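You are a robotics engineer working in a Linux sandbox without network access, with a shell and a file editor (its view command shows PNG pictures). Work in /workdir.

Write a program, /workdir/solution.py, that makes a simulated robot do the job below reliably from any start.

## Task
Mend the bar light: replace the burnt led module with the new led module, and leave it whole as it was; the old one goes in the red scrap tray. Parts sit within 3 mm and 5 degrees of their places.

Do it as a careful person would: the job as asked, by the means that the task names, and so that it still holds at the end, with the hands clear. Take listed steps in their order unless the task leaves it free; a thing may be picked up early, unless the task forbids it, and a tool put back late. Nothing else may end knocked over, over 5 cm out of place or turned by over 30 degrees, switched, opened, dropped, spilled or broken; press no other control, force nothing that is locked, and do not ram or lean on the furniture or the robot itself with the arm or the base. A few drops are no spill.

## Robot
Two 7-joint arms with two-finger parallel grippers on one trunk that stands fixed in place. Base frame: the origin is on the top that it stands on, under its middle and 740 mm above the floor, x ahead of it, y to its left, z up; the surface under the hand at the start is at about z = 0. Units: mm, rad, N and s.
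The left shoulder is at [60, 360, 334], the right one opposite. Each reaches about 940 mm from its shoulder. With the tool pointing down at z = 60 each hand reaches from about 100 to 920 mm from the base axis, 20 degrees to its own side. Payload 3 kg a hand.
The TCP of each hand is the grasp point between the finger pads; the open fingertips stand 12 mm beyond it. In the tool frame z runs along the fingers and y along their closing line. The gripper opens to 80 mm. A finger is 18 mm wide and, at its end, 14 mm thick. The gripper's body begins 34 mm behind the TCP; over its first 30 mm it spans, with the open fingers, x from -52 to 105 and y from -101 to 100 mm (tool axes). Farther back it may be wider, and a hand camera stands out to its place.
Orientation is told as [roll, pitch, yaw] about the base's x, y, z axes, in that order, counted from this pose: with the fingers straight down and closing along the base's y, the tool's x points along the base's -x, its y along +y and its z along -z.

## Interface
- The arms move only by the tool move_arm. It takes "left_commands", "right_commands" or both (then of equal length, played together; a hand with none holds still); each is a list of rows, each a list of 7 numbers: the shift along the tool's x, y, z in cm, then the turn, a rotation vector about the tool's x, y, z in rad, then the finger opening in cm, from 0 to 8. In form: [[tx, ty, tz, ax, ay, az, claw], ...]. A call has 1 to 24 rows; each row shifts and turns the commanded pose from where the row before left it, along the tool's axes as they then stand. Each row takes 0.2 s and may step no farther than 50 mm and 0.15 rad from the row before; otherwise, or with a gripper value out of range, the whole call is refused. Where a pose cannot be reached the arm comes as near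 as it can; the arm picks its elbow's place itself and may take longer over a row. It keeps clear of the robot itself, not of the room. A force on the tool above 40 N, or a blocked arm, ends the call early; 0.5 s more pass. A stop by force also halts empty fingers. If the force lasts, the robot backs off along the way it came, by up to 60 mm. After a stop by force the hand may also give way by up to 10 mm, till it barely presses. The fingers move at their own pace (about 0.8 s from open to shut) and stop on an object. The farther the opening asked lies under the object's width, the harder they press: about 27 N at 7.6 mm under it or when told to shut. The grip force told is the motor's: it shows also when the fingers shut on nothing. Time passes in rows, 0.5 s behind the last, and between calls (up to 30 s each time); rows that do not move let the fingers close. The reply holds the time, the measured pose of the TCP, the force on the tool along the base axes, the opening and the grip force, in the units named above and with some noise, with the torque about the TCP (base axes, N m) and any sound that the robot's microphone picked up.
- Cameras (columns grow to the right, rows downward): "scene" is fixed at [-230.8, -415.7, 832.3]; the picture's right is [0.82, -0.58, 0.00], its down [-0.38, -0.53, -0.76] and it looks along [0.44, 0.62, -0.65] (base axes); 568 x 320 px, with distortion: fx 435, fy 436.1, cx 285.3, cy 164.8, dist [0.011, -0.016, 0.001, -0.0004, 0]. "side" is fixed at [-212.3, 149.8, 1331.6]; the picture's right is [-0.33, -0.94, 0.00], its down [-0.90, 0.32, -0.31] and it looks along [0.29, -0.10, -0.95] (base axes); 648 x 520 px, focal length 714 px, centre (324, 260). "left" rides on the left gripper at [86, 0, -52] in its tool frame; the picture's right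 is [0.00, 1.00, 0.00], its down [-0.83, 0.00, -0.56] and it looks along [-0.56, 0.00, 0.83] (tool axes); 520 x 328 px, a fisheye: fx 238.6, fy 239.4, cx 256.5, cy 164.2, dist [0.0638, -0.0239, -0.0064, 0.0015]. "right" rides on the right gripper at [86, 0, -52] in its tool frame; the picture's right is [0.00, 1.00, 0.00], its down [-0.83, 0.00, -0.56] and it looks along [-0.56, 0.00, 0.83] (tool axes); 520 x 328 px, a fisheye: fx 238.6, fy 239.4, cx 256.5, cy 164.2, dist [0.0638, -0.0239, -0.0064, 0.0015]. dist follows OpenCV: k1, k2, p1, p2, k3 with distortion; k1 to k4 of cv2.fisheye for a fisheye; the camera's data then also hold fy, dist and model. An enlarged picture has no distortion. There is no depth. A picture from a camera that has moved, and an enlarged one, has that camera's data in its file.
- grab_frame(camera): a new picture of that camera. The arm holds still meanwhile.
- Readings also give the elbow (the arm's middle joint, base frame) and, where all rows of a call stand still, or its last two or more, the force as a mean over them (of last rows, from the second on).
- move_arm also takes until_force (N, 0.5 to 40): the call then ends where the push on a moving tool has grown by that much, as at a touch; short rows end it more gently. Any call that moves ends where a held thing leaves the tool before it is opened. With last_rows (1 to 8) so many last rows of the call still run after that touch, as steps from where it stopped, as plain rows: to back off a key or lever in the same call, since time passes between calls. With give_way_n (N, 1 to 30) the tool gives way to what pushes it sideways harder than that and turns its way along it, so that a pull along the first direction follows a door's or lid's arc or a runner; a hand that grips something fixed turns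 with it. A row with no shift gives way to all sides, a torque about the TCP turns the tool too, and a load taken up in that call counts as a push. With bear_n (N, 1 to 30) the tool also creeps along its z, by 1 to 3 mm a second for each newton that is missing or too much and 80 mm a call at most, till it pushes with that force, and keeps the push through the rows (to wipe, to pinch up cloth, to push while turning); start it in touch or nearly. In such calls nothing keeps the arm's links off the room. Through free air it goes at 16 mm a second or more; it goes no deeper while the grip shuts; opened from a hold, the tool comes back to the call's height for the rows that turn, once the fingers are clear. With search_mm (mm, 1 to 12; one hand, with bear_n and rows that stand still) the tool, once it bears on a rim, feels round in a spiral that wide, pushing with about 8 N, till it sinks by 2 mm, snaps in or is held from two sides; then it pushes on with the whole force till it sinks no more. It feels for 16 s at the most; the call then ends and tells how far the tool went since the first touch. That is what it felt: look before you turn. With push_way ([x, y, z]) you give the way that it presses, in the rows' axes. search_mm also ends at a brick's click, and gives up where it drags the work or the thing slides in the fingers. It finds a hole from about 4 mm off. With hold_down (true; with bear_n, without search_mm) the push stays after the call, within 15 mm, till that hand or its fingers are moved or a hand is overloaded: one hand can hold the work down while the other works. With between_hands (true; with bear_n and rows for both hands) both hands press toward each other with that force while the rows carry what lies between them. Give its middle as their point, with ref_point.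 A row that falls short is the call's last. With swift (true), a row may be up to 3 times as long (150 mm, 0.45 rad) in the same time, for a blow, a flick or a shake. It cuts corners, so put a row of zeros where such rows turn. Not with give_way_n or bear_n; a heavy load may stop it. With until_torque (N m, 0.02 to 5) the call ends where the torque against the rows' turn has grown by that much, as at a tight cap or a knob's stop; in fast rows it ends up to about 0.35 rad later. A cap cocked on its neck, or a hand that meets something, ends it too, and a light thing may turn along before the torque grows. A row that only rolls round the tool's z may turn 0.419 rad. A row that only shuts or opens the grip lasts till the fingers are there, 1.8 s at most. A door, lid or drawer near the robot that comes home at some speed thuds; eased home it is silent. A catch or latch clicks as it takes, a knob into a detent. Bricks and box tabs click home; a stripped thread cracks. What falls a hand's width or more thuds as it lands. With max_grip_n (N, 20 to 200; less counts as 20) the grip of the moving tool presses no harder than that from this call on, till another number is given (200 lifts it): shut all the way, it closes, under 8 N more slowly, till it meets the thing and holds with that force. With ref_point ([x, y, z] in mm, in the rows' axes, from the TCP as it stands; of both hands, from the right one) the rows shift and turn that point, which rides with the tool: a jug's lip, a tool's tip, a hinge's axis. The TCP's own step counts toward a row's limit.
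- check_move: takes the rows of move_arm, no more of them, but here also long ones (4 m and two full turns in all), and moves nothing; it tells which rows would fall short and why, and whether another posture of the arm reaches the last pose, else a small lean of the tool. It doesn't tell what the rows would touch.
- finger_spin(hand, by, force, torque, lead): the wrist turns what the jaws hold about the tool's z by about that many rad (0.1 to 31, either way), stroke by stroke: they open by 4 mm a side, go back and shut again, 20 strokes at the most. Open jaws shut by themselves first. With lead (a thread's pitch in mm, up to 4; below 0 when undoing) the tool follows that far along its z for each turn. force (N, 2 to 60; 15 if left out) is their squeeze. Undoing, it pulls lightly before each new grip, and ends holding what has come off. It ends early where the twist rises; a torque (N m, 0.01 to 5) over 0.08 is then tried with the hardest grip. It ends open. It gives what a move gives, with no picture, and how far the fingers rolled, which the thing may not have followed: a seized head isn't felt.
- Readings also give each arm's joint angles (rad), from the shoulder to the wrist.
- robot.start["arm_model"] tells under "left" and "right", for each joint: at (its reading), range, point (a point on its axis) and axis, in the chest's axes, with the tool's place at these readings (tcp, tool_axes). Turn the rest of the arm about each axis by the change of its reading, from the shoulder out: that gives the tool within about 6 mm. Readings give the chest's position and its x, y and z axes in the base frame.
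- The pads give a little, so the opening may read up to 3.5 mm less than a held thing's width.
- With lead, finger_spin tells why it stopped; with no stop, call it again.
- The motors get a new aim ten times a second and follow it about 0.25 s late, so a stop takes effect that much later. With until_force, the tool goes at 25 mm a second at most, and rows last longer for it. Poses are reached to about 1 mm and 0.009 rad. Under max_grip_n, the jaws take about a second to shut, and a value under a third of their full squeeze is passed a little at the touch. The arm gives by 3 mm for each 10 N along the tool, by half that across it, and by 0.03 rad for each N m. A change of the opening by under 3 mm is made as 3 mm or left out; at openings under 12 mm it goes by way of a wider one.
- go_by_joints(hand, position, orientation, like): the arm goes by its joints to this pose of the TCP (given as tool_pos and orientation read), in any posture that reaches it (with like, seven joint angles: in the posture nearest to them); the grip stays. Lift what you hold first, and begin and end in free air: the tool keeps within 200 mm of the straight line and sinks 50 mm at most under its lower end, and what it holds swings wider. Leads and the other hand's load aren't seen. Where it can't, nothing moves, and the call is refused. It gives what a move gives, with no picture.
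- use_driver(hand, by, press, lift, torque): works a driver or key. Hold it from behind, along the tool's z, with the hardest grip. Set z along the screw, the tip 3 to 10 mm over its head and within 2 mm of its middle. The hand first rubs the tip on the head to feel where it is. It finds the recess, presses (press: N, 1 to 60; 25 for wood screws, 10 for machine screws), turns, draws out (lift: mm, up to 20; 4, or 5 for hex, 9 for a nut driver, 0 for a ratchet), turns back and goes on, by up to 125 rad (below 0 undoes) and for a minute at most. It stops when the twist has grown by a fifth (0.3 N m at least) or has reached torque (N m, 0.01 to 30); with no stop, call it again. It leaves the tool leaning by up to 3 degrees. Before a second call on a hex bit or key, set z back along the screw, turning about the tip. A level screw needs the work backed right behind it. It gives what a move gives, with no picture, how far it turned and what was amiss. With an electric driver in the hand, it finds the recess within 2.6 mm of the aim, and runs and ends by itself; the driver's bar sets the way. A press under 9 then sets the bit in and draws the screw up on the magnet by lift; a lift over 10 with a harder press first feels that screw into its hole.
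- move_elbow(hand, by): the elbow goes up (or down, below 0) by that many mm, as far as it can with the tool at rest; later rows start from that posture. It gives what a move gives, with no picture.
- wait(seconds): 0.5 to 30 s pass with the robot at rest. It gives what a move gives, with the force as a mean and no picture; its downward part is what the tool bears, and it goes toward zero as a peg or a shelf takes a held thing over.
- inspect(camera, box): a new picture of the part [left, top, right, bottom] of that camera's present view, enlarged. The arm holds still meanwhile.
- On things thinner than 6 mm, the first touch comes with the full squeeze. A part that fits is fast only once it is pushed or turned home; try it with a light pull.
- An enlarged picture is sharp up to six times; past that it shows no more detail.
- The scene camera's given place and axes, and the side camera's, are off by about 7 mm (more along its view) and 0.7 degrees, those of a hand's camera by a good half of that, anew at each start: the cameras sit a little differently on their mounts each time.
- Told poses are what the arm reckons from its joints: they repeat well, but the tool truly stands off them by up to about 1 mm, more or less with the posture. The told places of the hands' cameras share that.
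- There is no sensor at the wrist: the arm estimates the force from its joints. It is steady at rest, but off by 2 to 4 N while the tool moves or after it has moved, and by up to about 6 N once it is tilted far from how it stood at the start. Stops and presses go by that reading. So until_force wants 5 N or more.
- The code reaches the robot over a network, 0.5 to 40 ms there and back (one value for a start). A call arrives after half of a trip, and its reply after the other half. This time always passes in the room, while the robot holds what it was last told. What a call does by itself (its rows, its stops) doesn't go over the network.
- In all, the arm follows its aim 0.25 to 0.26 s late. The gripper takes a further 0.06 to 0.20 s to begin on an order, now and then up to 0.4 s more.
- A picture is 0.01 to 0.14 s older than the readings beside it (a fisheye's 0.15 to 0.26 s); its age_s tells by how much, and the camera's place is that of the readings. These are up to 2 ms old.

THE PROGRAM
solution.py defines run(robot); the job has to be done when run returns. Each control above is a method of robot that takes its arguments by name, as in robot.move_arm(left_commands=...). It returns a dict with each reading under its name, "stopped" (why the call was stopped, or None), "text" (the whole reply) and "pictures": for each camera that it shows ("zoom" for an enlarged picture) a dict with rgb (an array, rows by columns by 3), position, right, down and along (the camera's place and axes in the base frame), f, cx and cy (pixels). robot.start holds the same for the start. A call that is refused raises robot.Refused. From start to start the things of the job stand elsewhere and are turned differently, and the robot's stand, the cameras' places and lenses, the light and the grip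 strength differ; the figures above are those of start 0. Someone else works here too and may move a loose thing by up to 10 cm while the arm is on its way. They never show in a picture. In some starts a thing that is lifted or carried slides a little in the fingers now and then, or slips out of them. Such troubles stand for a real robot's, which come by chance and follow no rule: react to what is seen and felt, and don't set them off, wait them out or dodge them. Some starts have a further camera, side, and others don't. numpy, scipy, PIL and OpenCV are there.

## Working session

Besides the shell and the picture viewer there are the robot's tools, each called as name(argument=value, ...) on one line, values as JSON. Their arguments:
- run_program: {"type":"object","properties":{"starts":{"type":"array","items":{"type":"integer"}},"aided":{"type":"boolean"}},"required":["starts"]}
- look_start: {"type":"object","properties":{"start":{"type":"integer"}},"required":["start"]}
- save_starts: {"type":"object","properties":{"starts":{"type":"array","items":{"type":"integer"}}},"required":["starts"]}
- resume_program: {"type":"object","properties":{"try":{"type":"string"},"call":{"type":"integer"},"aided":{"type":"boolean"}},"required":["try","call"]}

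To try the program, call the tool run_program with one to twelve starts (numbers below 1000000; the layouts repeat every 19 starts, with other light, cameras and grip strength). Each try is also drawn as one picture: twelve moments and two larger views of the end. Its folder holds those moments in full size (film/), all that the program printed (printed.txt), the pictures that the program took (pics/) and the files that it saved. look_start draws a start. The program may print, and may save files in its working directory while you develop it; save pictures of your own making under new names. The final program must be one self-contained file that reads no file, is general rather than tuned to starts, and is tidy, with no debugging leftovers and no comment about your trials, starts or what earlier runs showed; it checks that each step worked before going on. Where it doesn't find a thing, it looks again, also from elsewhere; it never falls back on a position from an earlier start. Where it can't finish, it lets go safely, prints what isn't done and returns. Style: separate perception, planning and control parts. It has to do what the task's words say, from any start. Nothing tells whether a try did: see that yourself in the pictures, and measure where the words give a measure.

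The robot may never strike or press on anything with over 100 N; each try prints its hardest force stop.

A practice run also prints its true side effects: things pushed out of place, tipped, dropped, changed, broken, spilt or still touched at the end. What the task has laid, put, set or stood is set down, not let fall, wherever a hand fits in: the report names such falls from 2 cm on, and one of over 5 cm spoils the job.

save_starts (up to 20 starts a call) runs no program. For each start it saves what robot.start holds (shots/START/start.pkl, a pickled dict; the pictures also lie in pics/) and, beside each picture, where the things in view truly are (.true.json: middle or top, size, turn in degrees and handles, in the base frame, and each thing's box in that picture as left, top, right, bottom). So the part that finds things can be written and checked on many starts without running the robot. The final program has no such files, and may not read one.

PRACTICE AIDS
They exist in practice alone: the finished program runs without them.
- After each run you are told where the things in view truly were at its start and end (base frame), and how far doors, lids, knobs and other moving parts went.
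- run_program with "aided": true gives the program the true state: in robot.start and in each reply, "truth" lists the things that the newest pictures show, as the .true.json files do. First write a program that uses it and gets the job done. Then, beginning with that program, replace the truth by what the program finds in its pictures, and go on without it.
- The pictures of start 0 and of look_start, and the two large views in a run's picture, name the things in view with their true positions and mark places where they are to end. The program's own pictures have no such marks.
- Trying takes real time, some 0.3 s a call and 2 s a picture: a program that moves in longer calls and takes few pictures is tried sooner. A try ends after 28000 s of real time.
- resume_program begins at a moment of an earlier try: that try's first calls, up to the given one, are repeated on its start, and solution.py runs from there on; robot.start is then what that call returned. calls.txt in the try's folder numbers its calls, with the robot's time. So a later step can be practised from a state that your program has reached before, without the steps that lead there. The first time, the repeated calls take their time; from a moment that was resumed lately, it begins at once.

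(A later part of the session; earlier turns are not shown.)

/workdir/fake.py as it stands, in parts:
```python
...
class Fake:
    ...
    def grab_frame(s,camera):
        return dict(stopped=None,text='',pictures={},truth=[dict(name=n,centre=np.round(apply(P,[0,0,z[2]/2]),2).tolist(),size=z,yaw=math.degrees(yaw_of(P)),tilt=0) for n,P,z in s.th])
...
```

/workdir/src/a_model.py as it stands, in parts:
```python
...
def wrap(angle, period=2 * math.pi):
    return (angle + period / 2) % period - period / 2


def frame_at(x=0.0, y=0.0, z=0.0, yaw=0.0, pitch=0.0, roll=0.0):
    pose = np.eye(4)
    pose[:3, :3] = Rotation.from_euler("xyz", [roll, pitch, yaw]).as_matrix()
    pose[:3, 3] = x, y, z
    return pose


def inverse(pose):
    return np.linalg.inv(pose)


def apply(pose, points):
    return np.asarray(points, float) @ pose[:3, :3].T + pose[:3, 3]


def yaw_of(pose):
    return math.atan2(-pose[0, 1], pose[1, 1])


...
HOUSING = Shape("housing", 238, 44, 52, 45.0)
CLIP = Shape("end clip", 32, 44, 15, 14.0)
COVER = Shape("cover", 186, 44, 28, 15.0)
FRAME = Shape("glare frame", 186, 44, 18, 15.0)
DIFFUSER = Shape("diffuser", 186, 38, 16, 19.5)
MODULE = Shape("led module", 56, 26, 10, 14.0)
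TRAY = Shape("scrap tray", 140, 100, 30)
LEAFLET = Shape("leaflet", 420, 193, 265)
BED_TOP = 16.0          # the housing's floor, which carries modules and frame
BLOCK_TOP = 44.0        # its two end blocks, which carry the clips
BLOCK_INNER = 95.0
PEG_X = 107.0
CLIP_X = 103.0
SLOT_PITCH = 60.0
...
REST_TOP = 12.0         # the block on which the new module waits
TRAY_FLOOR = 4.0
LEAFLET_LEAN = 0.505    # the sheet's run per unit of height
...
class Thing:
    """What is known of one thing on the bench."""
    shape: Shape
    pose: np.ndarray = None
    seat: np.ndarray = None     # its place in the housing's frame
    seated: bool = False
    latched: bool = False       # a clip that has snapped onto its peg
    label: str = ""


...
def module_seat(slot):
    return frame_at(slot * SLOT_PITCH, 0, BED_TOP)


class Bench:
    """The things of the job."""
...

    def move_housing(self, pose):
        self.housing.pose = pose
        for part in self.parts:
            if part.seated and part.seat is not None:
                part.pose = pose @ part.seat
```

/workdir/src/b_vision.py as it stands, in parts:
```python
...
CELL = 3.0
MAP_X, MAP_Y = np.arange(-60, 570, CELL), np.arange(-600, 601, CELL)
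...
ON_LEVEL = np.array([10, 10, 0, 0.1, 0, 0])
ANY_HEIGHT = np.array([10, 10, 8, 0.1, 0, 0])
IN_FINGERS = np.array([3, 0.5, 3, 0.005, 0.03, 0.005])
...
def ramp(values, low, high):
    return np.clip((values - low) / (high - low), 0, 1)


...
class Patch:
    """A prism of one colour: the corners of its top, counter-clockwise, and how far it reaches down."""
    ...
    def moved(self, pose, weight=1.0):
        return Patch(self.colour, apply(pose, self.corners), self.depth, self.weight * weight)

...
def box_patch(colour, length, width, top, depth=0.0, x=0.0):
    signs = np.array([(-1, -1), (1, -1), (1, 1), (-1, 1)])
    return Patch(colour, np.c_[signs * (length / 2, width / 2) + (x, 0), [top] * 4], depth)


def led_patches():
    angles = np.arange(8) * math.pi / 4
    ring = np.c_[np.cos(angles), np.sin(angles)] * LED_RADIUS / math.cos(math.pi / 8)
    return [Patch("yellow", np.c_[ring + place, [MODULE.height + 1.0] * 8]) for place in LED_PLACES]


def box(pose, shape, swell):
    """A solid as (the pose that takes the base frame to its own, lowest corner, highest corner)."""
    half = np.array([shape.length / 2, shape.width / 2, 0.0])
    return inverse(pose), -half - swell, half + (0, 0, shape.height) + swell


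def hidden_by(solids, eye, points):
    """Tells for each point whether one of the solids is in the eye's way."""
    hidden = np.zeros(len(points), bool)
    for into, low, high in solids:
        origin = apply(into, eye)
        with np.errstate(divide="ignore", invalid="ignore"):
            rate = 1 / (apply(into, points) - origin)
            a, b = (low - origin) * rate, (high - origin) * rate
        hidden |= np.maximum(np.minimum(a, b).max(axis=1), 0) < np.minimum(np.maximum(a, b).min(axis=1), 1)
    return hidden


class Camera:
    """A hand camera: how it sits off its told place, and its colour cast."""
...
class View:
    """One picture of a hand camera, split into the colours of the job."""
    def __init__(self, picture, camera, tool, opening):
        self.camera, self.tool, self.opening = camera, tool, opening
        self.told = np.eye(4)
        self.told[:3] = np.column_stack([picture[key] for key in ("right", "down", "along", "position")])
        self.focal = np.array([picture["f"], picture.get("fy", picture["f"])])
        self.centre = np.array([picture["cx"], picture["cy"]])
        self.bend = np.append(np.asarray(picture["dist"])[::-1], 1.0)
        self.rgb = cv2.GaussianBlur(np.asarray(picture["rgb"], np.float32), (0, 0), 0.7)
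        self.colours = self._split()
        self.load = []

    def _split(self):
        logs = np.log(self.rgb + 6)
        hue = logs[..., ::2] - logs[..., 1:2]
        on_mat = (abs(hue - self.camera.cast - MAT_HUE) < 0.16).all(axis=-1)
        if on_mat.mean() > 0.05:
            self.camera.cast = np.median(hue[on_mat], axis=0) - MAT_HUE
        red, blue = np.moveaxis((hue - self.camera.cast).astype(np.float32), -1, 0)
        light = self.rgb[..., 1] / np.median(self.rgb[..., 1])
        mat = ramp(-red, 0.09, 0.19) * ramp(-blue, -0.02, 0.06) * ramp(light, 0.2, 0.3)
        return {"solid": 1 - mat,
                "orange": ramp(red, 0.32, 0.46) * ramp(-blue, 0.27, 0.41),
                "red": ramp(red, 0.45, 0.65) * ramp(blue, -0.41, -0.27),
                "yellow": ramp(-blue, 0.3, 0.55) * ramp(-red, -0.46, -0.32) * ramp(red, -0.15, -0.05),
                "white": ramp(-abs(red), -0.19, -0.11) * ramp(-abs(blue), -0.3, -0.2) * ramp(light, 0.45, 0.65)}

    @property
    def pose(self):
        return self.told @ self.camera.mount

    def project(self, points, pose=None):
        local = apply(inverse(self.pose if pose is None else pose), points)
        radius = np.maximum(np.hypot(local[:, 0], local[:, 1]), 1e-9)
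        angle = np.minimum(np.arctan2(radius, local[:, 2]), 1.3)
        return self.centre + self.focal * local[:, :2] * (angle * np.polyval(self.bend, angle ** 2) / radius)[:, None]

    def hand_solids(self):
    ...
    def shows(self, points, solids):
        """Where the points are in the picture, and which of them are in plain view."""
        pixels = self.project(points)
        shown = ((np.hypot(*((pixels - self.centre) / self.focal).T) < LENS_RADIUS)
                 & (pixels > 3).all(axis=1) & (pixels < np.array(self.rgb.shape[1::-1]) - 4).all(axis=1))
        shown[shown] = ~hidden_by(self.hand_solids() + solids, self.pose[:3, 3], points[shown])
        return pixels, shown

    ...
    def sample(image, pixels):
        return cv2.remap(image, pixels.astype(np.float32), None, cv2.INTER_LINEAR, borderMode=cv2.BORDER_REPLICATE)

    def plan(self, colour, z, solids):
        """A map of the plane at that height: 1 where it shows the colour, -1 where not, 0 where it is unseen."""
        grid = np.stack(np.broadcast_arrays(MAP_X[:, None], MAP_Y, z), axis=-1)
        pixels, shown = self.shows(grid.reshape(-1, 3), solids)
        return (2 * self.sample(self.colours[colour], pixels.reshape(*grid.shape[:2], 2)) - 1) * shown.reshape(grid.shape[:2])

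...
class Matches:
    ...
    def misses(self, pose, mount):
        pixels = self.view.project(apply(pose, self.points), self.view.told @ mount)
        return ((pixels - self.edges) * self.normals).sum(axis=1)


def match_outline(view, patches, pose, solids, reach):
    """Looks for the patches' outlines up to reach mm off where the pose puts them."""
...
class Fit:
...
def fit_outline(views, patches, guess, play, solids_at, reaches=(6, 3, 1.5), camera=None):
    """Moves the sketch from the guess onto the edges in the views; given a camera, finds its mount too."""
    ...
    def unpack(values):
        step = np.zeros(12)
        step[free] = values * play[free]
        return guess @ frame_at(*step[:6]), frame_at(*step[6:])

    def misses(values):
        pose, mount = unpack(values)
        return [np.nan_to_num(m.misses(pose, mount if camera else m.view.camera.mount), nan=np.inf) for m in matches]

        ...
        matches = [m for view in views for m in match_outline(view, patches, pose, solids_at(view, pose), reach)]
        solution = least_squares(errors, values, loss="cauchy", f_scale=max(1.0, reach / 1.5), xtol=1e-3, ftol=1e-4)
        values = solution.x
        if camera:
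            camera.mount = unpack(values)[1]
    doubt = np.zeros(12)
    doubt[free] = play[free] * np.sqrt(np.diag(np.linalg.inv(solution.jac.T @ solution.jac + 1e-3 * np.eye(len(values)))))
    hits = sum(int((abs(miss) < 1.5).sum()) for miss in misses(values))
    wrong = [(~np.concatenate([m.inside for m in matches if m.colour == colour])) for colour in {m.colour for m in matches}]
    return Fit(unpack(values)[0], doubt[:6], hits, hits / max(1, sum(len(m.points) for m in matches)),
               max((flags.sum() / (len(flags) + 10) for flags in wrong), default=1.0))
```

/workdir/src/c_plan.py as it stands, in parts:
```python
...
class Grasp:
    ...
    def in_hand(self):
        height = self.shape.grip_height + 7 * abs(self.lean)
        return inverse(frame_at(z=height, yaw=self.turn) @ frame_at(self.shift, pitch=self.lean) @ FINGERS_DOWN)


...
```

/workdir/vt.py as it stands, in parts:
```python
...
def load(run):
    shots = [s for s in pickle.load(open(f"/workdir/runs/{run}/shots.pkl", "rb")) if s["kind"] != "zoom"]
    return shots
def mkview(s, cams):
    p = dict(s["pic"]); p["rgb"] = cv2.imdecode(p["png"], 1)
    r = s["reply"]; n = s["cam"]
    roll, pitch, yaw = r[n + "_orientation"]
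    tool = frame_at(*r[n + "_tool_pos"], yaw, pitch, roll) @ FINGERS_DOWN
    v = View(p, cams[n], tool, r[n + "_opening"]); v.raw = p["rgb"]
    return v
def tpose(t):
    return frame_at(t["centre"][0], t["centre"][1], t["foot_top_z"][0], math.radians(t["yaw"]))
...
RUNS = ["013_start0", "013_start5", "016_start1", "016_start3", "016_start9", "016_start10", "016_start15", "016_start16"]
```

View /workdir/v/a.png

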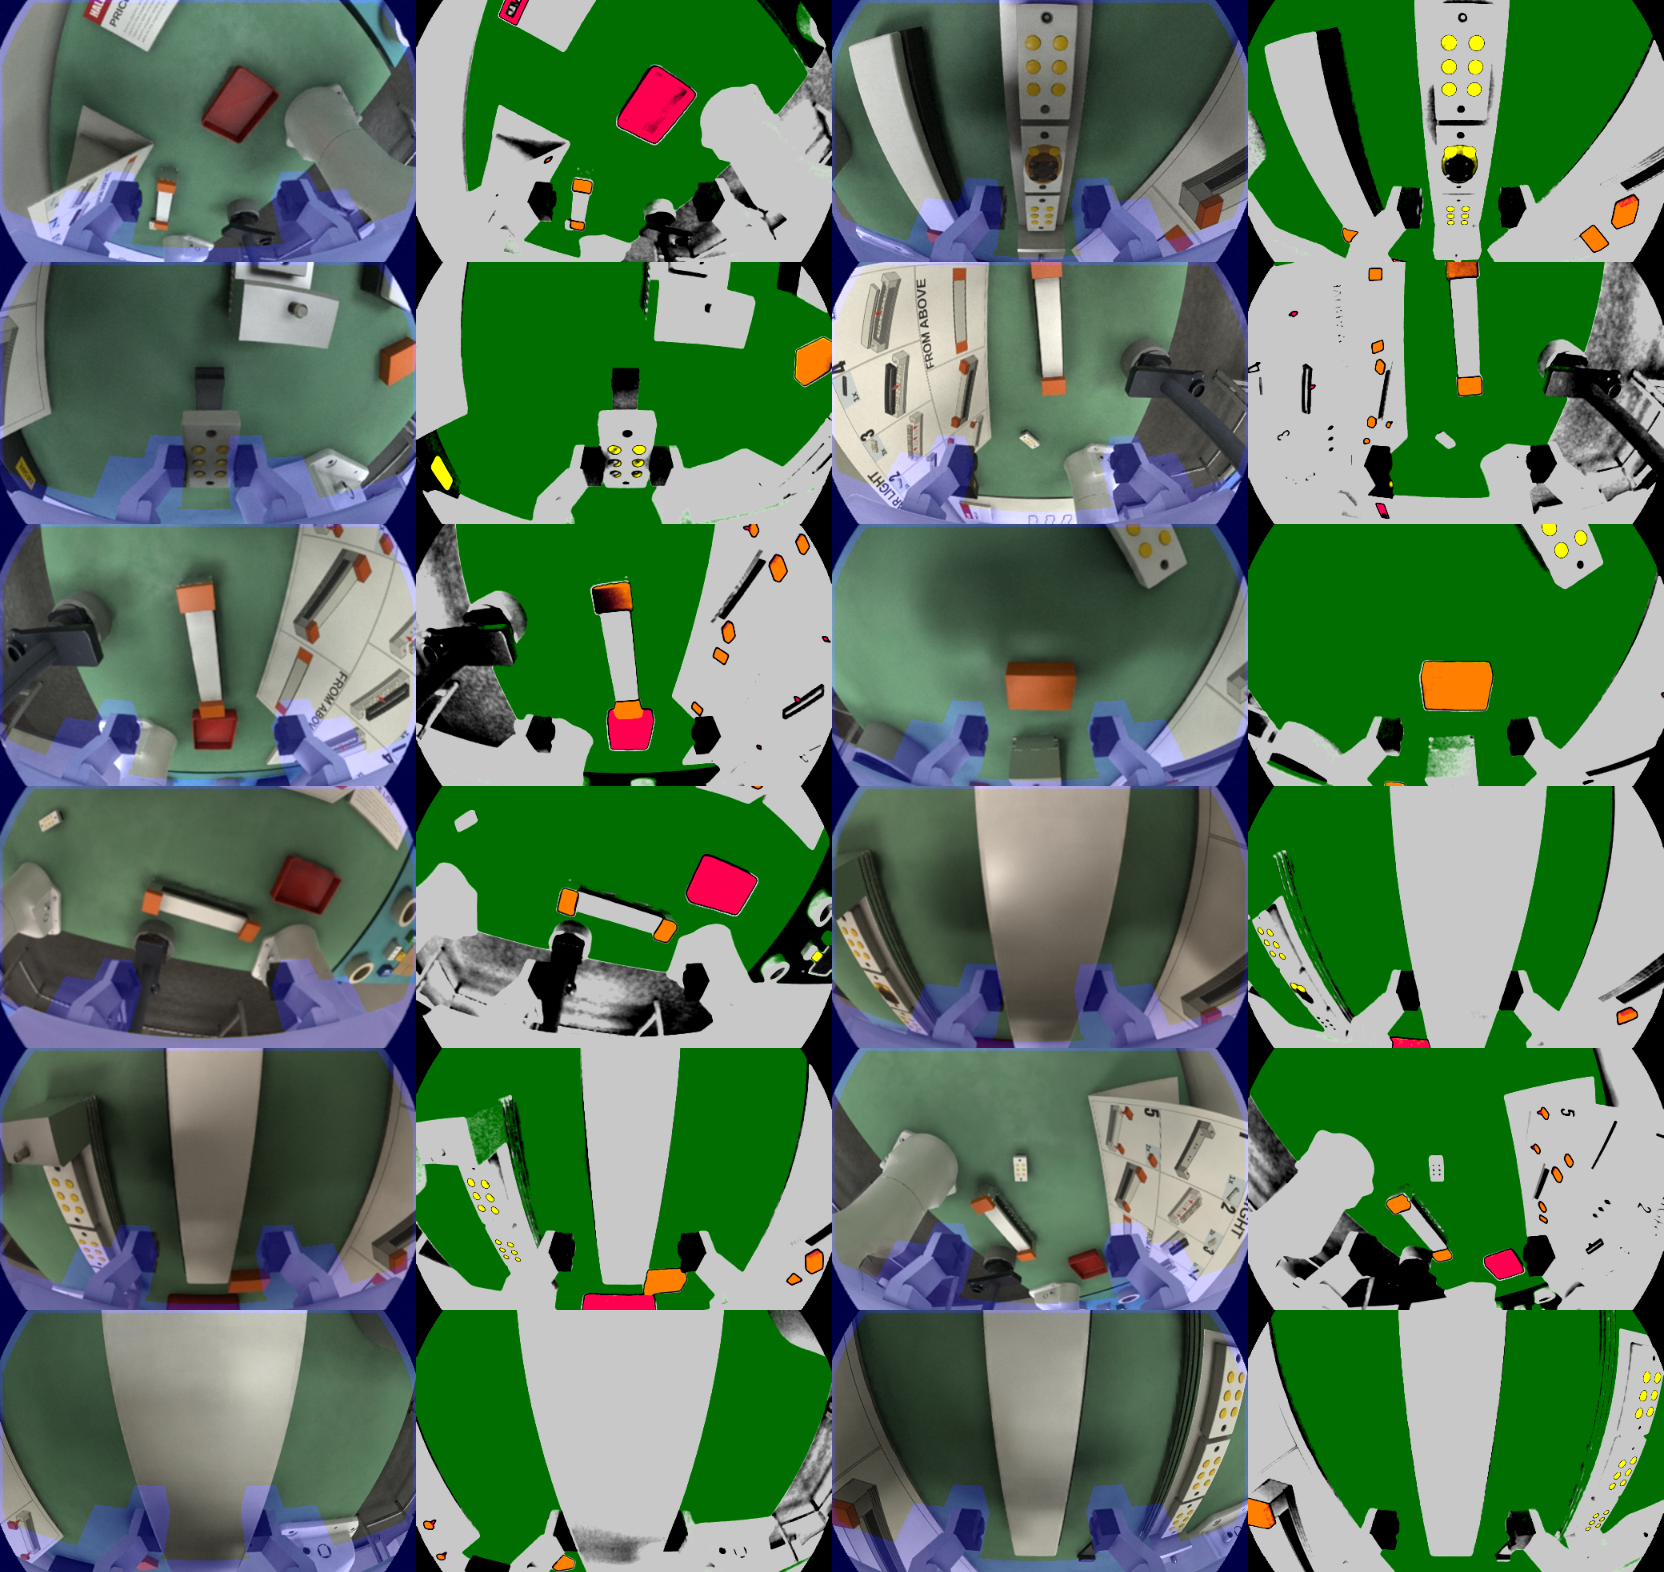

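```bash
cd /workdir && cat > /tmp/t2.py <<'E'
exec(open('/workdir/vt.py').read())
acc={"end clip":[], "red scrap tray":[], "opal diffuser":[]}
for run in RUNS:
    S=load(run); cams={"left":Camera(),"right":Camera()}
    for s in S:
        v=mkview(s,cams)
        logs=np.log(v.rgb+6); hue=(logs[...,::2]-logs[...,1:2]-v.camera.cast).astype(np.float32)
        for t in s["truth"]:
            if t["name"] in acc and s["state"]["held"] is None:
                L,W,H=t["size"]
                g=np.array([(x*L,y*W,H if "tray" not in t["name"] else 20) for x in (-.2,0,.2) for y in (-.2,0,.2)])
                sol=[box(s["state"]["leaflet"]["pose"]@frame_at(0,96),LEAFLET,0)] if s["state"]["leaflet"]["pose"] is not None else []
                px,sh=v.shows(apply(tpose(t),g),sol)
                if sh.all() and np.linalg.norm(v.pose[:3,3]-t["centre"])<280:
                    h=v.sample(hue,px[None])[0]
                    acc[t["name"]].append(np.median(h,axis=0))
    print(run, [np.round(c.cast,2) for c in cams.values()])
for k,a in acc.items():
    a=np.array(a); sat=np.hypot(*a.T); ang=np.degrees(np.arctan2(-a[:,1],a[:,0]))
    print(k,len(a),"sat",np.percentile(sat,[0,1,5,50,95,100]).round(2),"ang",np.percentile(ang,[0,1,5,50,95,99,100]).round())
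    if k=="end clip": print(sorted(zip(sat.round(2),ang.round()))[:14])
    if k=="opal diffuser": print(np.percentile(a,[0,1,5,50,95,99,100],axis=0).round(2).T)
E
python3 /tmp/t2.py | sed 's/np.float32//g'
```

```text
013_start0 [array([-0.01, -0.03]), array([-0.02,  0.  ])]
013_start5 [array([-0.02, -0.05]), array([ 0.02, -0.06])]
016_start1 [array([ 0.05, -0.06]), array([ 0.04, -0.07])]
016_start3 [array([ 0.06, -0.1 ]), array([ 0.06, -0.09])]
016_start9 [array([ 0.03, -0.06]), array([ 0.  , -0.08])]
016_start10 [array([ 0.04, -0.09]), array([ 0.04, -0.07])]
016_start15 [array([ 0.04, -0.1 ]), array([ 0.03, -0.07])]
016_start16 [array([ 0.04, -0.08]), array([ 0.02, -0.06])]
end clip 137 sat [0.35 0.44 0.58 0.93 1.18 1.3 ] ang [ 28.  28.  30.  44.  53. 114. 147.]
[((0.35), (147.0)), ((0.38), (146.0)), ((0.54), (28.0)), ((0.56), (29.0)), ((0.56), (29.0)), ((0.57), (30.0)), ((0.58), (28.0)), ((0.58), (31.0)), ((0.61), (32.0)), ((0.61), (33.0)), ((0.63), (30.0)), ((0.63), (32.0)), ((0.64), (30.0)), ((0.64), (32.0))]
red scrap tray 2 sat [0.81 0.81 0.82 0.95 1.08 1.1 ] ang [2. 2. 2. 2. 2. 2. 2.]
opal diffuser 67 sat [0.   0.   0.   0.01 0.03 0.04] ang [-177. -166. -145.   56.  131.  146.  161.]
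[[-0.01 -0.01 -0.01 -0.    0.01  0.02  0.02]
 [-0.04 -0.03 -0.03 -0.    0.02  0.02  0.02]]
```

```bash
cd /workdir && python3 - <<'E'
s=open('src/b_vision.py').read()
old=s[s.index('        light = self.rgb[..., 1]'):s.index('    @property\n    def pose(self):\n        return self.told')]
new='''        light = self.rgb[..., 1] / np.median(self.rgb[..., 1])
        strength, tint = np.hypot(red, blue), np.degrees(np.arctan2(-blue, red))

        def tinted(first, last, least):
            return ramp(-abs(2 * tint - first - last), first - last - 8, first - last + 8) * ramp(strength, least, least + 0.2)

        return {"solid": 1 - ramp(-red, 0.09, 0.19) * ramp(-blue, -0.02, 0.06) * ramp(light, 0.2, 0.3),
                "white": ramp(-strength, -0.22, -0.12) * ramp(light, 0.45, 0.65),
                "red": tinted(-20, 17, 0.22), "orange": tinted(17, 64, 0.22), "yellow": tinted(62, 110, 0.12)}

'''
s=s.replace(old,new)
old=s[s.index('def box(pose, shape, swell)'):s.index('def hidden_by')]
new='''def solid(pose, length, width, height, swell=-1.0):
    """A box that blocks the view: (the pose that takes the base frame to its own, lowest corner, highest corner)."""
    half = np.array([length / 2, width / 2, 0.0])
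    return inverse(pose), -half - swell, half + (0, 0, height) + swell


'''
s=s.replace(old,new)
old=s[s.index('    wrong = [(~np.concatenate'):]
new='''    return Fit(unpack(values)[0], doubt[:6], hits, hits / max(1, sum(len(m.points) for m in matches)),
               max(((~m.inside).sum() / (len(m.inside) + 12) for m in matches), default=1.0))


def footprint_kernel(outlines, yaw):
    """Weighs the inside of the outlines against a band round them."""
    half = int(max(np.hypot(*outline.T).max() for outline in outlines) / CELL) + 5
    inside = np.zeros((2 * half + 1, 2 * half + 1), np.uint8)
    for outline in outlines:
        corners = outline @ frame_at(yaw=yaw)[:2, :2].T / CELL
        corners -= 0.5 * np.sign(corners - corners.mean(axis=0))
        cv2.fillConvexPoly(inside, np.round((corners[:, ::-1] + half) * 16).astype(np.int32), 1, shift=4)
    band = cv2.dilate(inside, np.ones((7, 7), np.uint8)) - inside
    return (inside / inside.sum() - band / band.sum()).astype(np.float32)


def search_plan(views, patches, z, solids):
    """The poses at that height at which the patches' footprints match best, with their scores."""
    layers = {}
    for patch in patches:
        layers.setdefault((patch.colour, patch.corners[:, 2].min(), patch.depth), []).append(patch.corners[:, :2])
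    plans = {(colour, top, depth): sum(np.minimum.reduce([view.plan(colour, level, solids + view.load)
                                                          for level in {z + top, z + top - depth}]) for view in views)
             for colour, top, depth in layers}
    radius = max(np.hypot(*patch.corners[:, :2].T).max() for patch in patches)
    best, best_yaw = np.full((len(MAP_X), len(MAP_Y)), -np.inf), 0.0
    for yaw in np.linspace(0, 2 * math.pi, 2 * max(18, int(radius / 2.5)), endpoint=False):
        if yaw < math.pi or not patches_repeat(patches):
            score = sum(cv2.filter2D(np.clip(plans[key], -1, 1), -1, footprint_kernel(outlines, yaw),
                                     borderType=cv2.BORDER_CONSTANT) for key, outlines in layers.items())
            best, best_yaw = np.maximum(best, score), np.where(score > best, yaw, best_yaw)
    for _ in range(3):
        i, j = np.unravel_index(best.argmax(), best.shape)
        if best[i, j] > 0.3 * len(layers):
            yield best[i, j], frame_at(MAP_X[i], MAP_Y[j], z, best_yaw[i, j])
        best[max(0, i - 6):i + 7, max(0, j - 6):j + 7] = -np.inf


def patches_repeat(patches):
    """Whether the sketch looks the same after half a turn."""
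    return np.abs(np.vstack([patch.corners for patch in patches]).mean(axis=0)[:2]).max() < 0.1


class Mat:
    """Where the bare mat has been seen."""

    def __init__(self, bench):
        self.bench = bench
        self.bare = np.zeros((len(MAP_X), len(MAP_Y)), bool)

    def add(self, view):
        self.bare |= view.plan("solid", 0.0, []) < -0.5

    @staticmethod
    def _distance(blocked, xy):
        distances = CELL * cv2.distanceTransform(np.pad(~blocked, 1).astype(np.uint8), cv2.DIST_L2, 5)
        cells = np.round((xy - (MAP_X[0], MAP_Y[0])) / CELL).astype(int) + 1
        return distances[np.clip(cells[..., 0], 0, len(MAP_X) + 1), np.clip(cells[..., 1], 0, len(MAP_Y) + 1)]

    def _room(self, blocked, slabs):
        """The distance from the slabs, each taken as a row of discs, to the blocked cells."""
        across = slabs[..., 4] > slabs[..., 3]
        heading, radius = slabs[..., 2] + across * math.pi / 2, slabs[..., 3:5].min(axis=-1)
        run = (slabs[..., 3:5].max(axis=-1) - 0.6 * radius)[..., None] * np.stack([np.cos(heading), np.sin(heading)], axis=-1)
        return self._distance(blocked, np.array([slabs[..., :2] + run * share for share in np.linspace(-1, 1, 7)])).min(axis=0) - radius

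    def room_at(self, xy):
        return self._distance(~self.bare, xy)

    def room_under(self, slabs):
        return self._room(~self.bare, slabs)

    def room_from_strangers(self, slabs):
        """The distance to larger things on the mat that are no part of the job, and so of unknown height."""
        blocked = ~self.bare & (MAP_X[:, None] > 150)
        grid = np.stack(np.broadcast_arrays(MAP_X[:, None], MAP_Y, 0.0), axis=-1)
        for thing in (self.bench.housing, self.bench.tray, self.bench.leaflet, self.bench.rest, *self.bench.parts):
            if thing.pose is not None:
                x, y, _ = np.moveaxis(apply(inverse(thing.pose), grid), -1, 0)
                middle = LEAFLET.width / 2 * (thing.shape is LEAFLET)
                blocked &= (abs(x) > thing.shape.length / 2 + 25) | (abs(y - middle) > thing.shape.width / 2 + 25)
        return self._room(cv2.morphologyEx(blocked.astype(np.uint8), cv2.MORPH_OPEN, np.ones((9, 9), np.uint8)) > 0, slabs)


class Eyes:
    """Keeps the bench up to date from the hand cameras' pictures."""

    def __init__(self, robot, bench, mat):
        self.robot, self.bench, self.mat = robot, bench, mat
        self.cameras = {"left": Camera(), "right": Camera()}

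    def look(self, arm):
        picture = self.robot.grab_frame(camera=arm.name)["pictures"][arm.name]
        view = View(picture, self.cameras[arm.name], arm.tool, arm.opening)
        if arm.held is not None:
            view.load = self.solids_of(arm.held, arm.tool @ arm.in_hand, 3.0)
        self.mat.add(view)
        return view

    # ---- what things look like

    def kept_slots(self):
        """The seats of the modules that stay in the light, once it is known which those are."""
        seat = self.bench.burnt.seat
        return [] if seat is None else [module_seat(slot) for slot in (-1, 0, 1) if slot * SLOT_PITCH != seat[0, 3]]

    def sketch(self, thing):
        shape = thing.shape
        if shape is HOUSING:
            return self.light_sketch()
        if shape is COVER:
            return [box_patch("white", DIFFUSER.length, DIFFUSER.width, COVER.height, COVER.height - FRAME.height)]
        if shape is LEAFLET:
            half, rise = LEAFLET.length / 2, 90.0
            run = rise * LEAFLET_LEAN
            return [Patch("solid", np.array([(-half, 0, 0), (half, 0, 0), (half, run, rise), (-half, run, rise)]))]
        colour = {CLIP: "orange", TRAY: "red", MODULE: "white"}[shape]
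        body = [box_patch(colour, shape.length, shape.width, shape.height, shape.height)]
        if thing is self.bench.spare:
            return led_patches() + ([] if thing.seated else body)
        return body

    def light_sketch(self):
        """The housing's shiny sides mirror the mat, so only its upper faces count."""
        bench, patches = self.bench, []
        for clip in bench.clips:
            if clip.seated:
                patches += [patch.moved(clip.seat) for patch in self.sketch(clip)]
            else:
                patches.append(box_patch("solid", BLOCK_LENGTH, HOUSING.width, BLOCK_TOP, x=math.copysign(PEG_X, clip.seat[0, 3])))
        if bench.cover.seated:
            return patches + [patch.moved(bench.cover.seat, weight=0.4) for patch in self.sketch(bench.cover)]
        seats = self.kept_slots() + ([bench.spare.seat] if bench.spare.seated else [])
        return (patches + [box_patch("solid", 2 * BLOCK_INNER, HOUSING.width, BED_TOP)]
                + [patch.moved(seat) for seat in seats for patch in led_patches()])

    def solids_of(self, thing, pose, swell=-1.0):
        shape = thing.shape
        if shape is LEAFLET:
            tilt = math.atan2(1, LEAFLET_LEAN)
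            sheet = LEAFLET.height / math.sin(tilt)
            return [solid(pose @ frame_at(roll=tilt) @ frame_at(y=sheet / 2, z=-8), shape.length, sheet, 6, swell)]
        if shape is HOUSING:
            modules = self.kept_slots() or [module_seat(slot) for slot in (-1, 0, 1)]
            boxes = ([(0, 0, shape.length, shape.width, BED_TOP)]
                     + [(end * PEG_X, 0, BLOCK_LENGTH, shape.width, BLOCK_TOP) for end in (1, -1)]
                     + [(seat[0, 3], 0, MODULE.length, MODULE.width, BED_TOP + MODULE.height) for seat in modules])
        elif shape is COVER:
            boxes = [(0, 0, FRAME.length, FRAME.width, FRAME.height), (0, 0, DIFFUSER.length, DIFFUSER.width, COVER.height)]
        elif shape is TRAY:
            boxes = [box for side in (1, -1) for box in ((side * (shape.length / 2 - 3), 0, 4, shape.width - 2, shape.height),
                                                         (0, side * (shape.width / 2 - 3), shape.length - 2, 4, shape.height))]
        else:
            boxes = [(0, 0, shape.length, shape.width, shape.height)]
        return [solid(pose @ frame_at(x, y), *size, swell) for x, y, *size in boxes]

    def solids(self, thing, pose):
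        """All that may block the view if the thing were at that pose (None: leaving it out)."""
        bench, solids = self.bench, []
        for other in (bench.leaflet, bench.housing, bench.tray, *bench.parts):
            if other is thing:
                place = pose
            elif thing is bench.housing and other.seated:
                place = None if pose is None or other.seat is None else pose @ other.seat
            else:
                place = None if other.carried else other.pose
            if place is not None:
                solids += self.solids_of(other, place)
        return solids

    # ---- measuring

    def fit(self, thing, views, guess, play, **options):
        def solids_at(view, pose):
            return self.solids(thing, pose) + ([] if thing.carried else view.load)
        return fit_outline(views, self.sketch(thing), guess, play, solids_at, **options)

    def levels(self, thing):
        """The heights at which the thing may lie."""
        if thing not in self.bench.parts:
            return [0.0]
        return [REST_TOP] * (thing is self.bench.spare) + [0.0] + ([] if thing.seat is None else [thing.seat[2, 3]])

    def settle(self, thing, views, guess, **options):
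        """Fits the thing; a loose part that is seen from close by is put on the level that it lies on."""
        if thing in self.bench.parts:
            fit = self.fit(thing, views, guess, ANY_HEIGHT, **options)
            if fit.sound and fit.doubt[2] < 0.8:
                guess = fit.pose.copy()
                levels = [TRAY_FLOOR] if self.bench.over_tray(guess) else self.levels(thing)
                level = min(levels, key=lambda z: abs(z - guess[2, 3]))
                if abs(level - guess[2, 3]) < 4:
                    guess[2, 3] = level
        return self.fit(thing, views, guess, ON_LEVEL, **options)

    def find(self, thing, views):
        """The best fit anywhere in the views, turned as nearly as can be like the thing was before."""
        patches, solids = self.sketch(thing), self.solids(thing, None)
        guesses = [found for z in self.levels(thing) for found in search_plan(views, patches, z, solids)]
        fits = [self.settle(thing, views, guess, reaches=(12, 6, 3, 1.5))
                for _, guess in sorted(guesses, key=lambda found: -found[0])[:4]]
        fit = max((fit for fit in fits if fit.sure), key=lambda fit: fit.hits * fit.support, default=None)
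        if fit and thing.pose is not None and patches_repeat(patches) and fit.pose[:2, 0] @ thing.pose[:2, 0] < 0:
            fit.pose = fit.pose @ frame_at(yaw=math.pi)
        return fit

    def locate(self, thing, views):
        """Measures the thing where it is believed to be, else searches the views; tells whether it was found."""
        fit = None if thing.pose is None else self.settle(thing, views, thing.pose)
        if fit is None or not fit.sound:
            fit = self.find(thing, views)
        if fit is not None:
            self.bench.move(thing, fit.pose)
        return fit is not None

    def calibrate(self, arm, views):
        """Finds how the camera sits on the hand, from views of the light from several sides."""
        housing, camera = self.bench.housing, self.cameras[arm.name]
        camera.mount = np.eye(4)
        fit = self.fit(housing, views, housing.pose, ON_LEVEL, reaches=(16, 10, 6, 3, 1.5), camera=camera)
        if len(views) < 3 or not fit.sure:
            camera.mount = np.eye(4)
            return False
        self.bench.move(housing, fit.pose)
        return True

    def measure_hold(self, arm, view):
        """Measures how the part sits in the fingers."""
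        by_ends = abs(arm.in_hand[1, 0]) > 0.7
        fit = self.fit(arm.held, [view], view.tool @ arm.in_hand, IN_FINGERS[[1, 0, 2, 3, 5, 4]] if by_ends else IN_FINGERS)
        if fit.sound:
            arm.in_hand = inverse(view.tool) @ fit.pose
        return fit.sound

    def in_seat(self, part, views):
        fit = self.fit(part, views, part.pose, ANY_HEIGHT)
        return fit.sound and np.abs(apply(inverse(part.pose), fit.pose[:3, 3])).max() < 3.0

    def burnt_slot(self, view):
        """The slot of the one module whose LEDs are not all yellow, if all three are in view."""
        housing, lit = self.bench.housing, {}
        for slot in (-1, 0, 1):
            points = apply(housing.pose @ module_seat(slot), [patch.corners.mean(axis=0) for patch in led_patches()])
            pixels, shown = view.shows(points, self.solids(housing, housing.pose))
            if shown.sum() < 5:
                return None
            lit[slot] = (view.sample(view.colours["yellow"], pixels[None, shown]) > 0.5).mean()
        scorched = [slot for slot, share in lit.items() if share < 0.8]
        return scorched[0] if len(scorched) == 1 else None
'''
s=s.replace(old,new)
open('src/b_vision.py','w').write(s)

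s=open('src/a_model.py').read()
s=s.replace("BLOCK_INNER = 95.0\n","BLOCK_INNER = 95.0\nBLOCK_LENGTH = 24.0\n")
s=s.replace('''    label: str = ""
''','''    carried: bool = False
    label: str = ""
''')
old=s[s.index('    def move_housing'):]
new='''    def move(self, thing, pose):
        """Seated parts go with the housing, and the rest is under the new module if that lies so high."""
        thing.pose = pose
        for part in self.parts if thing is self.housing else ():
            if part.seated and part.seat is not None:
                part.pose = pose @ part.seat
        if thing is self.spare and pose[2, 3] == REST_TOP:
            self.rest.pose = pose @ frame_at(z=-REST_TOP)

    def over_tray(self, pose):
        if self.tray.pose is None:
            return False
        x, y, _ = apply(inverse(self.tray.pose), pose[:3, 3])
        return abs(x) < TRAY.length / 2 - 10 and abs(y) < TRAY.width / 2 - 10
'''
s=s.replace(old,new)
open('src/a_model.py','w').write(s)
E
cat >> vt.py <<'E'
class FakeArm:
    def __init__(s, name): s.name = name
def setstate(b, st):
    names = dict(housing=b.housing, clip0=b.clips[0], clip1=b.clips[1], cover=b.cover, burnt=b.burnt, spare=b.spare, rest=b.rest, tray=b.tray, leaflet=b.leaflet)
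    for k, t in names.items():
        t.pose, t.seat, t.seated = st[k]["pose"], st[k]["seat"], st[k]["seated"]; t.carried = st["held"] == k
    return names
def draw(eyes, thing, view, pose, scale=2, reach=2):
    im = cv2.resize(view.raw, None, fx=scale, fy=scale, interpolation=cv2.INTER_CUBIC)
    for m in match_outline(view, eyes.sketch(thing), pose, eyes.solids(thing, pose) + ([] if thing.carried else view.load), reach):
        px = view.project(apply(pose, m.points)); miss = m.misses(pose, view.camera.mount)
        for p, e, i in zip(px, miss, m.inside):
            col = (0, 255, 255) if abs(e) < 1.5 else (255, 0, 0) if not i else (0, 0, 255) if np.isnan(e) else (255, 0, 255)
            cv2.circle(im, tuple(np.round(((p + .5) * scale - .5) * 16).astype(int)), 20, col, -1, cv2.LINE_AA, 4)
    return im
def diff(p, q):
    d = inverse(q) @ p
    return np.round([*d[:3, 3], np.degrees(wrap(yaw_of(d), math.pi))], 1)
def show(f): return f"hits {f.hits} sup {f.support:.2f} wrong {f.wrong:.2f} doubt {np.round(f.doubt[:3],2)}"
def calib(run, S=None, verbose=False):
    S = S or load(run); b = Bench(); eyes = Eyes(None, b, Mat(b)); out = {}
    for name in ("right", "left"):
        ss = [s for s in S if s["cam"] == name and "calibrate" in s["stack"]]
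        setstate(b, ss[-1]["state"]); views = [mkview(s, eyes.cameras) for s in ss]
        truth = b.housing.pose; cam = eyes.cameras[name]; t0 = time.time()
        f = eyes.fit(b.housing, views, truth @ frame_at(3, -3, 0, 0.02), ON_LEVEL, reaches=(16, 10, 6, 3, 1.5), camera=cam)
        if verbose: print(run, name, len(views), show(f), "err", diff(f.pose, truth), "mount", np.round(cam.mount[:3, 3], 1), np.round(np.degrees(Rotation.from_matrix(cam.mount[:3, :3]).as_rotvec()), 2), f"{time.time()-t0:.1f}s")
        out[name] = (views, f)
    return eyes, out
E
cat > /tmp/t3.py <<'E'
exec(open('/workdir/vt.py').read())
for run in RUNS:
    eyes,out=calib(run,verbose=True)
    if run=="016_start3":
        sheet([draw(eyes,eyes.bench.housing,v,f.pose) for vs,f in [out["left"]] for v in vs],"/workdir/v/a.png",2,0.9)
E
python3 /tmp/t3.py
```

```text
013_start0 right 4 hits 837 sup 0.98 wrong 0.03 doubt [0.12 0.12 0.  ] err [-0.5  0.8  0.   0.5] mount [-2.3  2.7 -0. ] [ 0.21  0.04 -0.3 ] 0.2s
013_start0 left 4 hits 832 sup 0.97 wrong 0.02 doubt [0.12 0.11 0.  ] err [0.3 0.6 0.  0.1] mount [-5.   2.5  1.3] [ 0.07  0.53 -0.04] 0.3s
013_start5 right 4 hits 842 sup 0.98 wrong 0.02 doubt [0.13 0.11 0.  ] err [1.6 0.5 0.  0.4] mount [-5.9  0.4 -2.6] [-0.09  0.7  -0.37] 0.2s
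013_start5 left 4 hits 844 sup 0.98 wrong 0.02 doubt [0.13 0.11 0.  ] err [0.1 0.1 0.  0. ] mount [-1.7 -1.7 -1.9] [ 0.22  0.02 -0.41] 0.2s
016_start1 right 4 hits 856 sup 0.95 wrong 0.02 doubt [0.19 0.2  0.  ] err [-0.1 -0.1  0.   0.3] mount [ 2.   0.6 -1.8] [-0.14 -0.12 -0.27] 0.2s
016_start1 left 4 hits 861 sup 0.99 wrong 0.02 doubt [0.09 0.1  0.  ] err [0.3 0.1 0.  0.3] mount [3.7 0.4 7.2] [0.22 0.31 0.02] 0.2s
016_start3 right 4 hits 853 sup 0.96 wrong 0.04 doubt [0.21 0.21 0.  ] err [-0.4 -1.5  0.   0.2] mount [ 0.6  3.3 -9.5] [-0.39  0.54 -0.15] 0.2s
016_start3 left 4 hits 845 sup 0.96 wrong 0.05 doubt [0.14 0.12 0.  ] err [ 0.2 -0.8  0.  -0.1] mount [-3.5  2.6 -3.3] [ 0.27 -0.02 -0.19] 0.3s
016_start9 right 4 hits 844 sup 0.97 wrong 0.03 doubt [0.12 0.12 0.  ] err [ 0.9 -0.2  0.  -0.2] mount [-0.2 -5.5  3.9] [ 0.32  0.33 -0.38] 0.3s
016_start9 left 4 hits 844 sup 0.94 wrong 0.03 doubt [0.23 0.24 0.  ] err [ 0.8 -0.8  0.   0.1] mount [-1.1  2.1  3.6] [-0.25  0.03 -0.53] 0.2s
016_start10 right 4 hits 865 sup 0.99 wrong 0.03 doubt [0.08 0.09 0.  ] err [-0.4 -0.4  0.   0.4] mount [-7.4 -0.2  8.3] [-0.14  0.45 -0.09] 0.2s
016_start10 left 4 hits 845 sup 0.97 wrong 0.02 doubt [0.13 0.11 0.  ] err [-0.4 -0.8  0.  -0.1] mount [-3.7  1.2  5.6] [-0.4   0.06  0.15] 0.2s
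016_start15 right 4 hits 836 sup 0.96 wrong 0.04 doubt [0.1  0.09 0.  ] err [0.7 0.2 0.  0.3] mount [-0.3  0.5 12.1] [ 0.01  0.38 -0.32] 0.2s
016_start15 left 4 hits 841 sup 0.94 wrong 0.04 doubt [0.21 0.21 0.  ] err [ 0.6 -0.6  0.  -0.4] mount [-5.2  3.2 -8.2] [-0.16  0.43 -0.07] 0.2s
016_start16 right 4 hits 843 sup 0.99 wrong 0.02 doubt [0.17 0.12 0.  ] err [-0.3  1.2  0.   0.2] mount [ 2.  -2.1  6.8] [ 0.2   0.31 -0.11] 0.2s
016_start16 left 4 hits 865 sup 0.97 wrong 0.04 doubt [0.25 0.26 0.  ] err [0.3 1.4 0.  0.3] mount [-0.3 -1.6  5.8] [-0.2   0.38 -0.36] 0.2s
```

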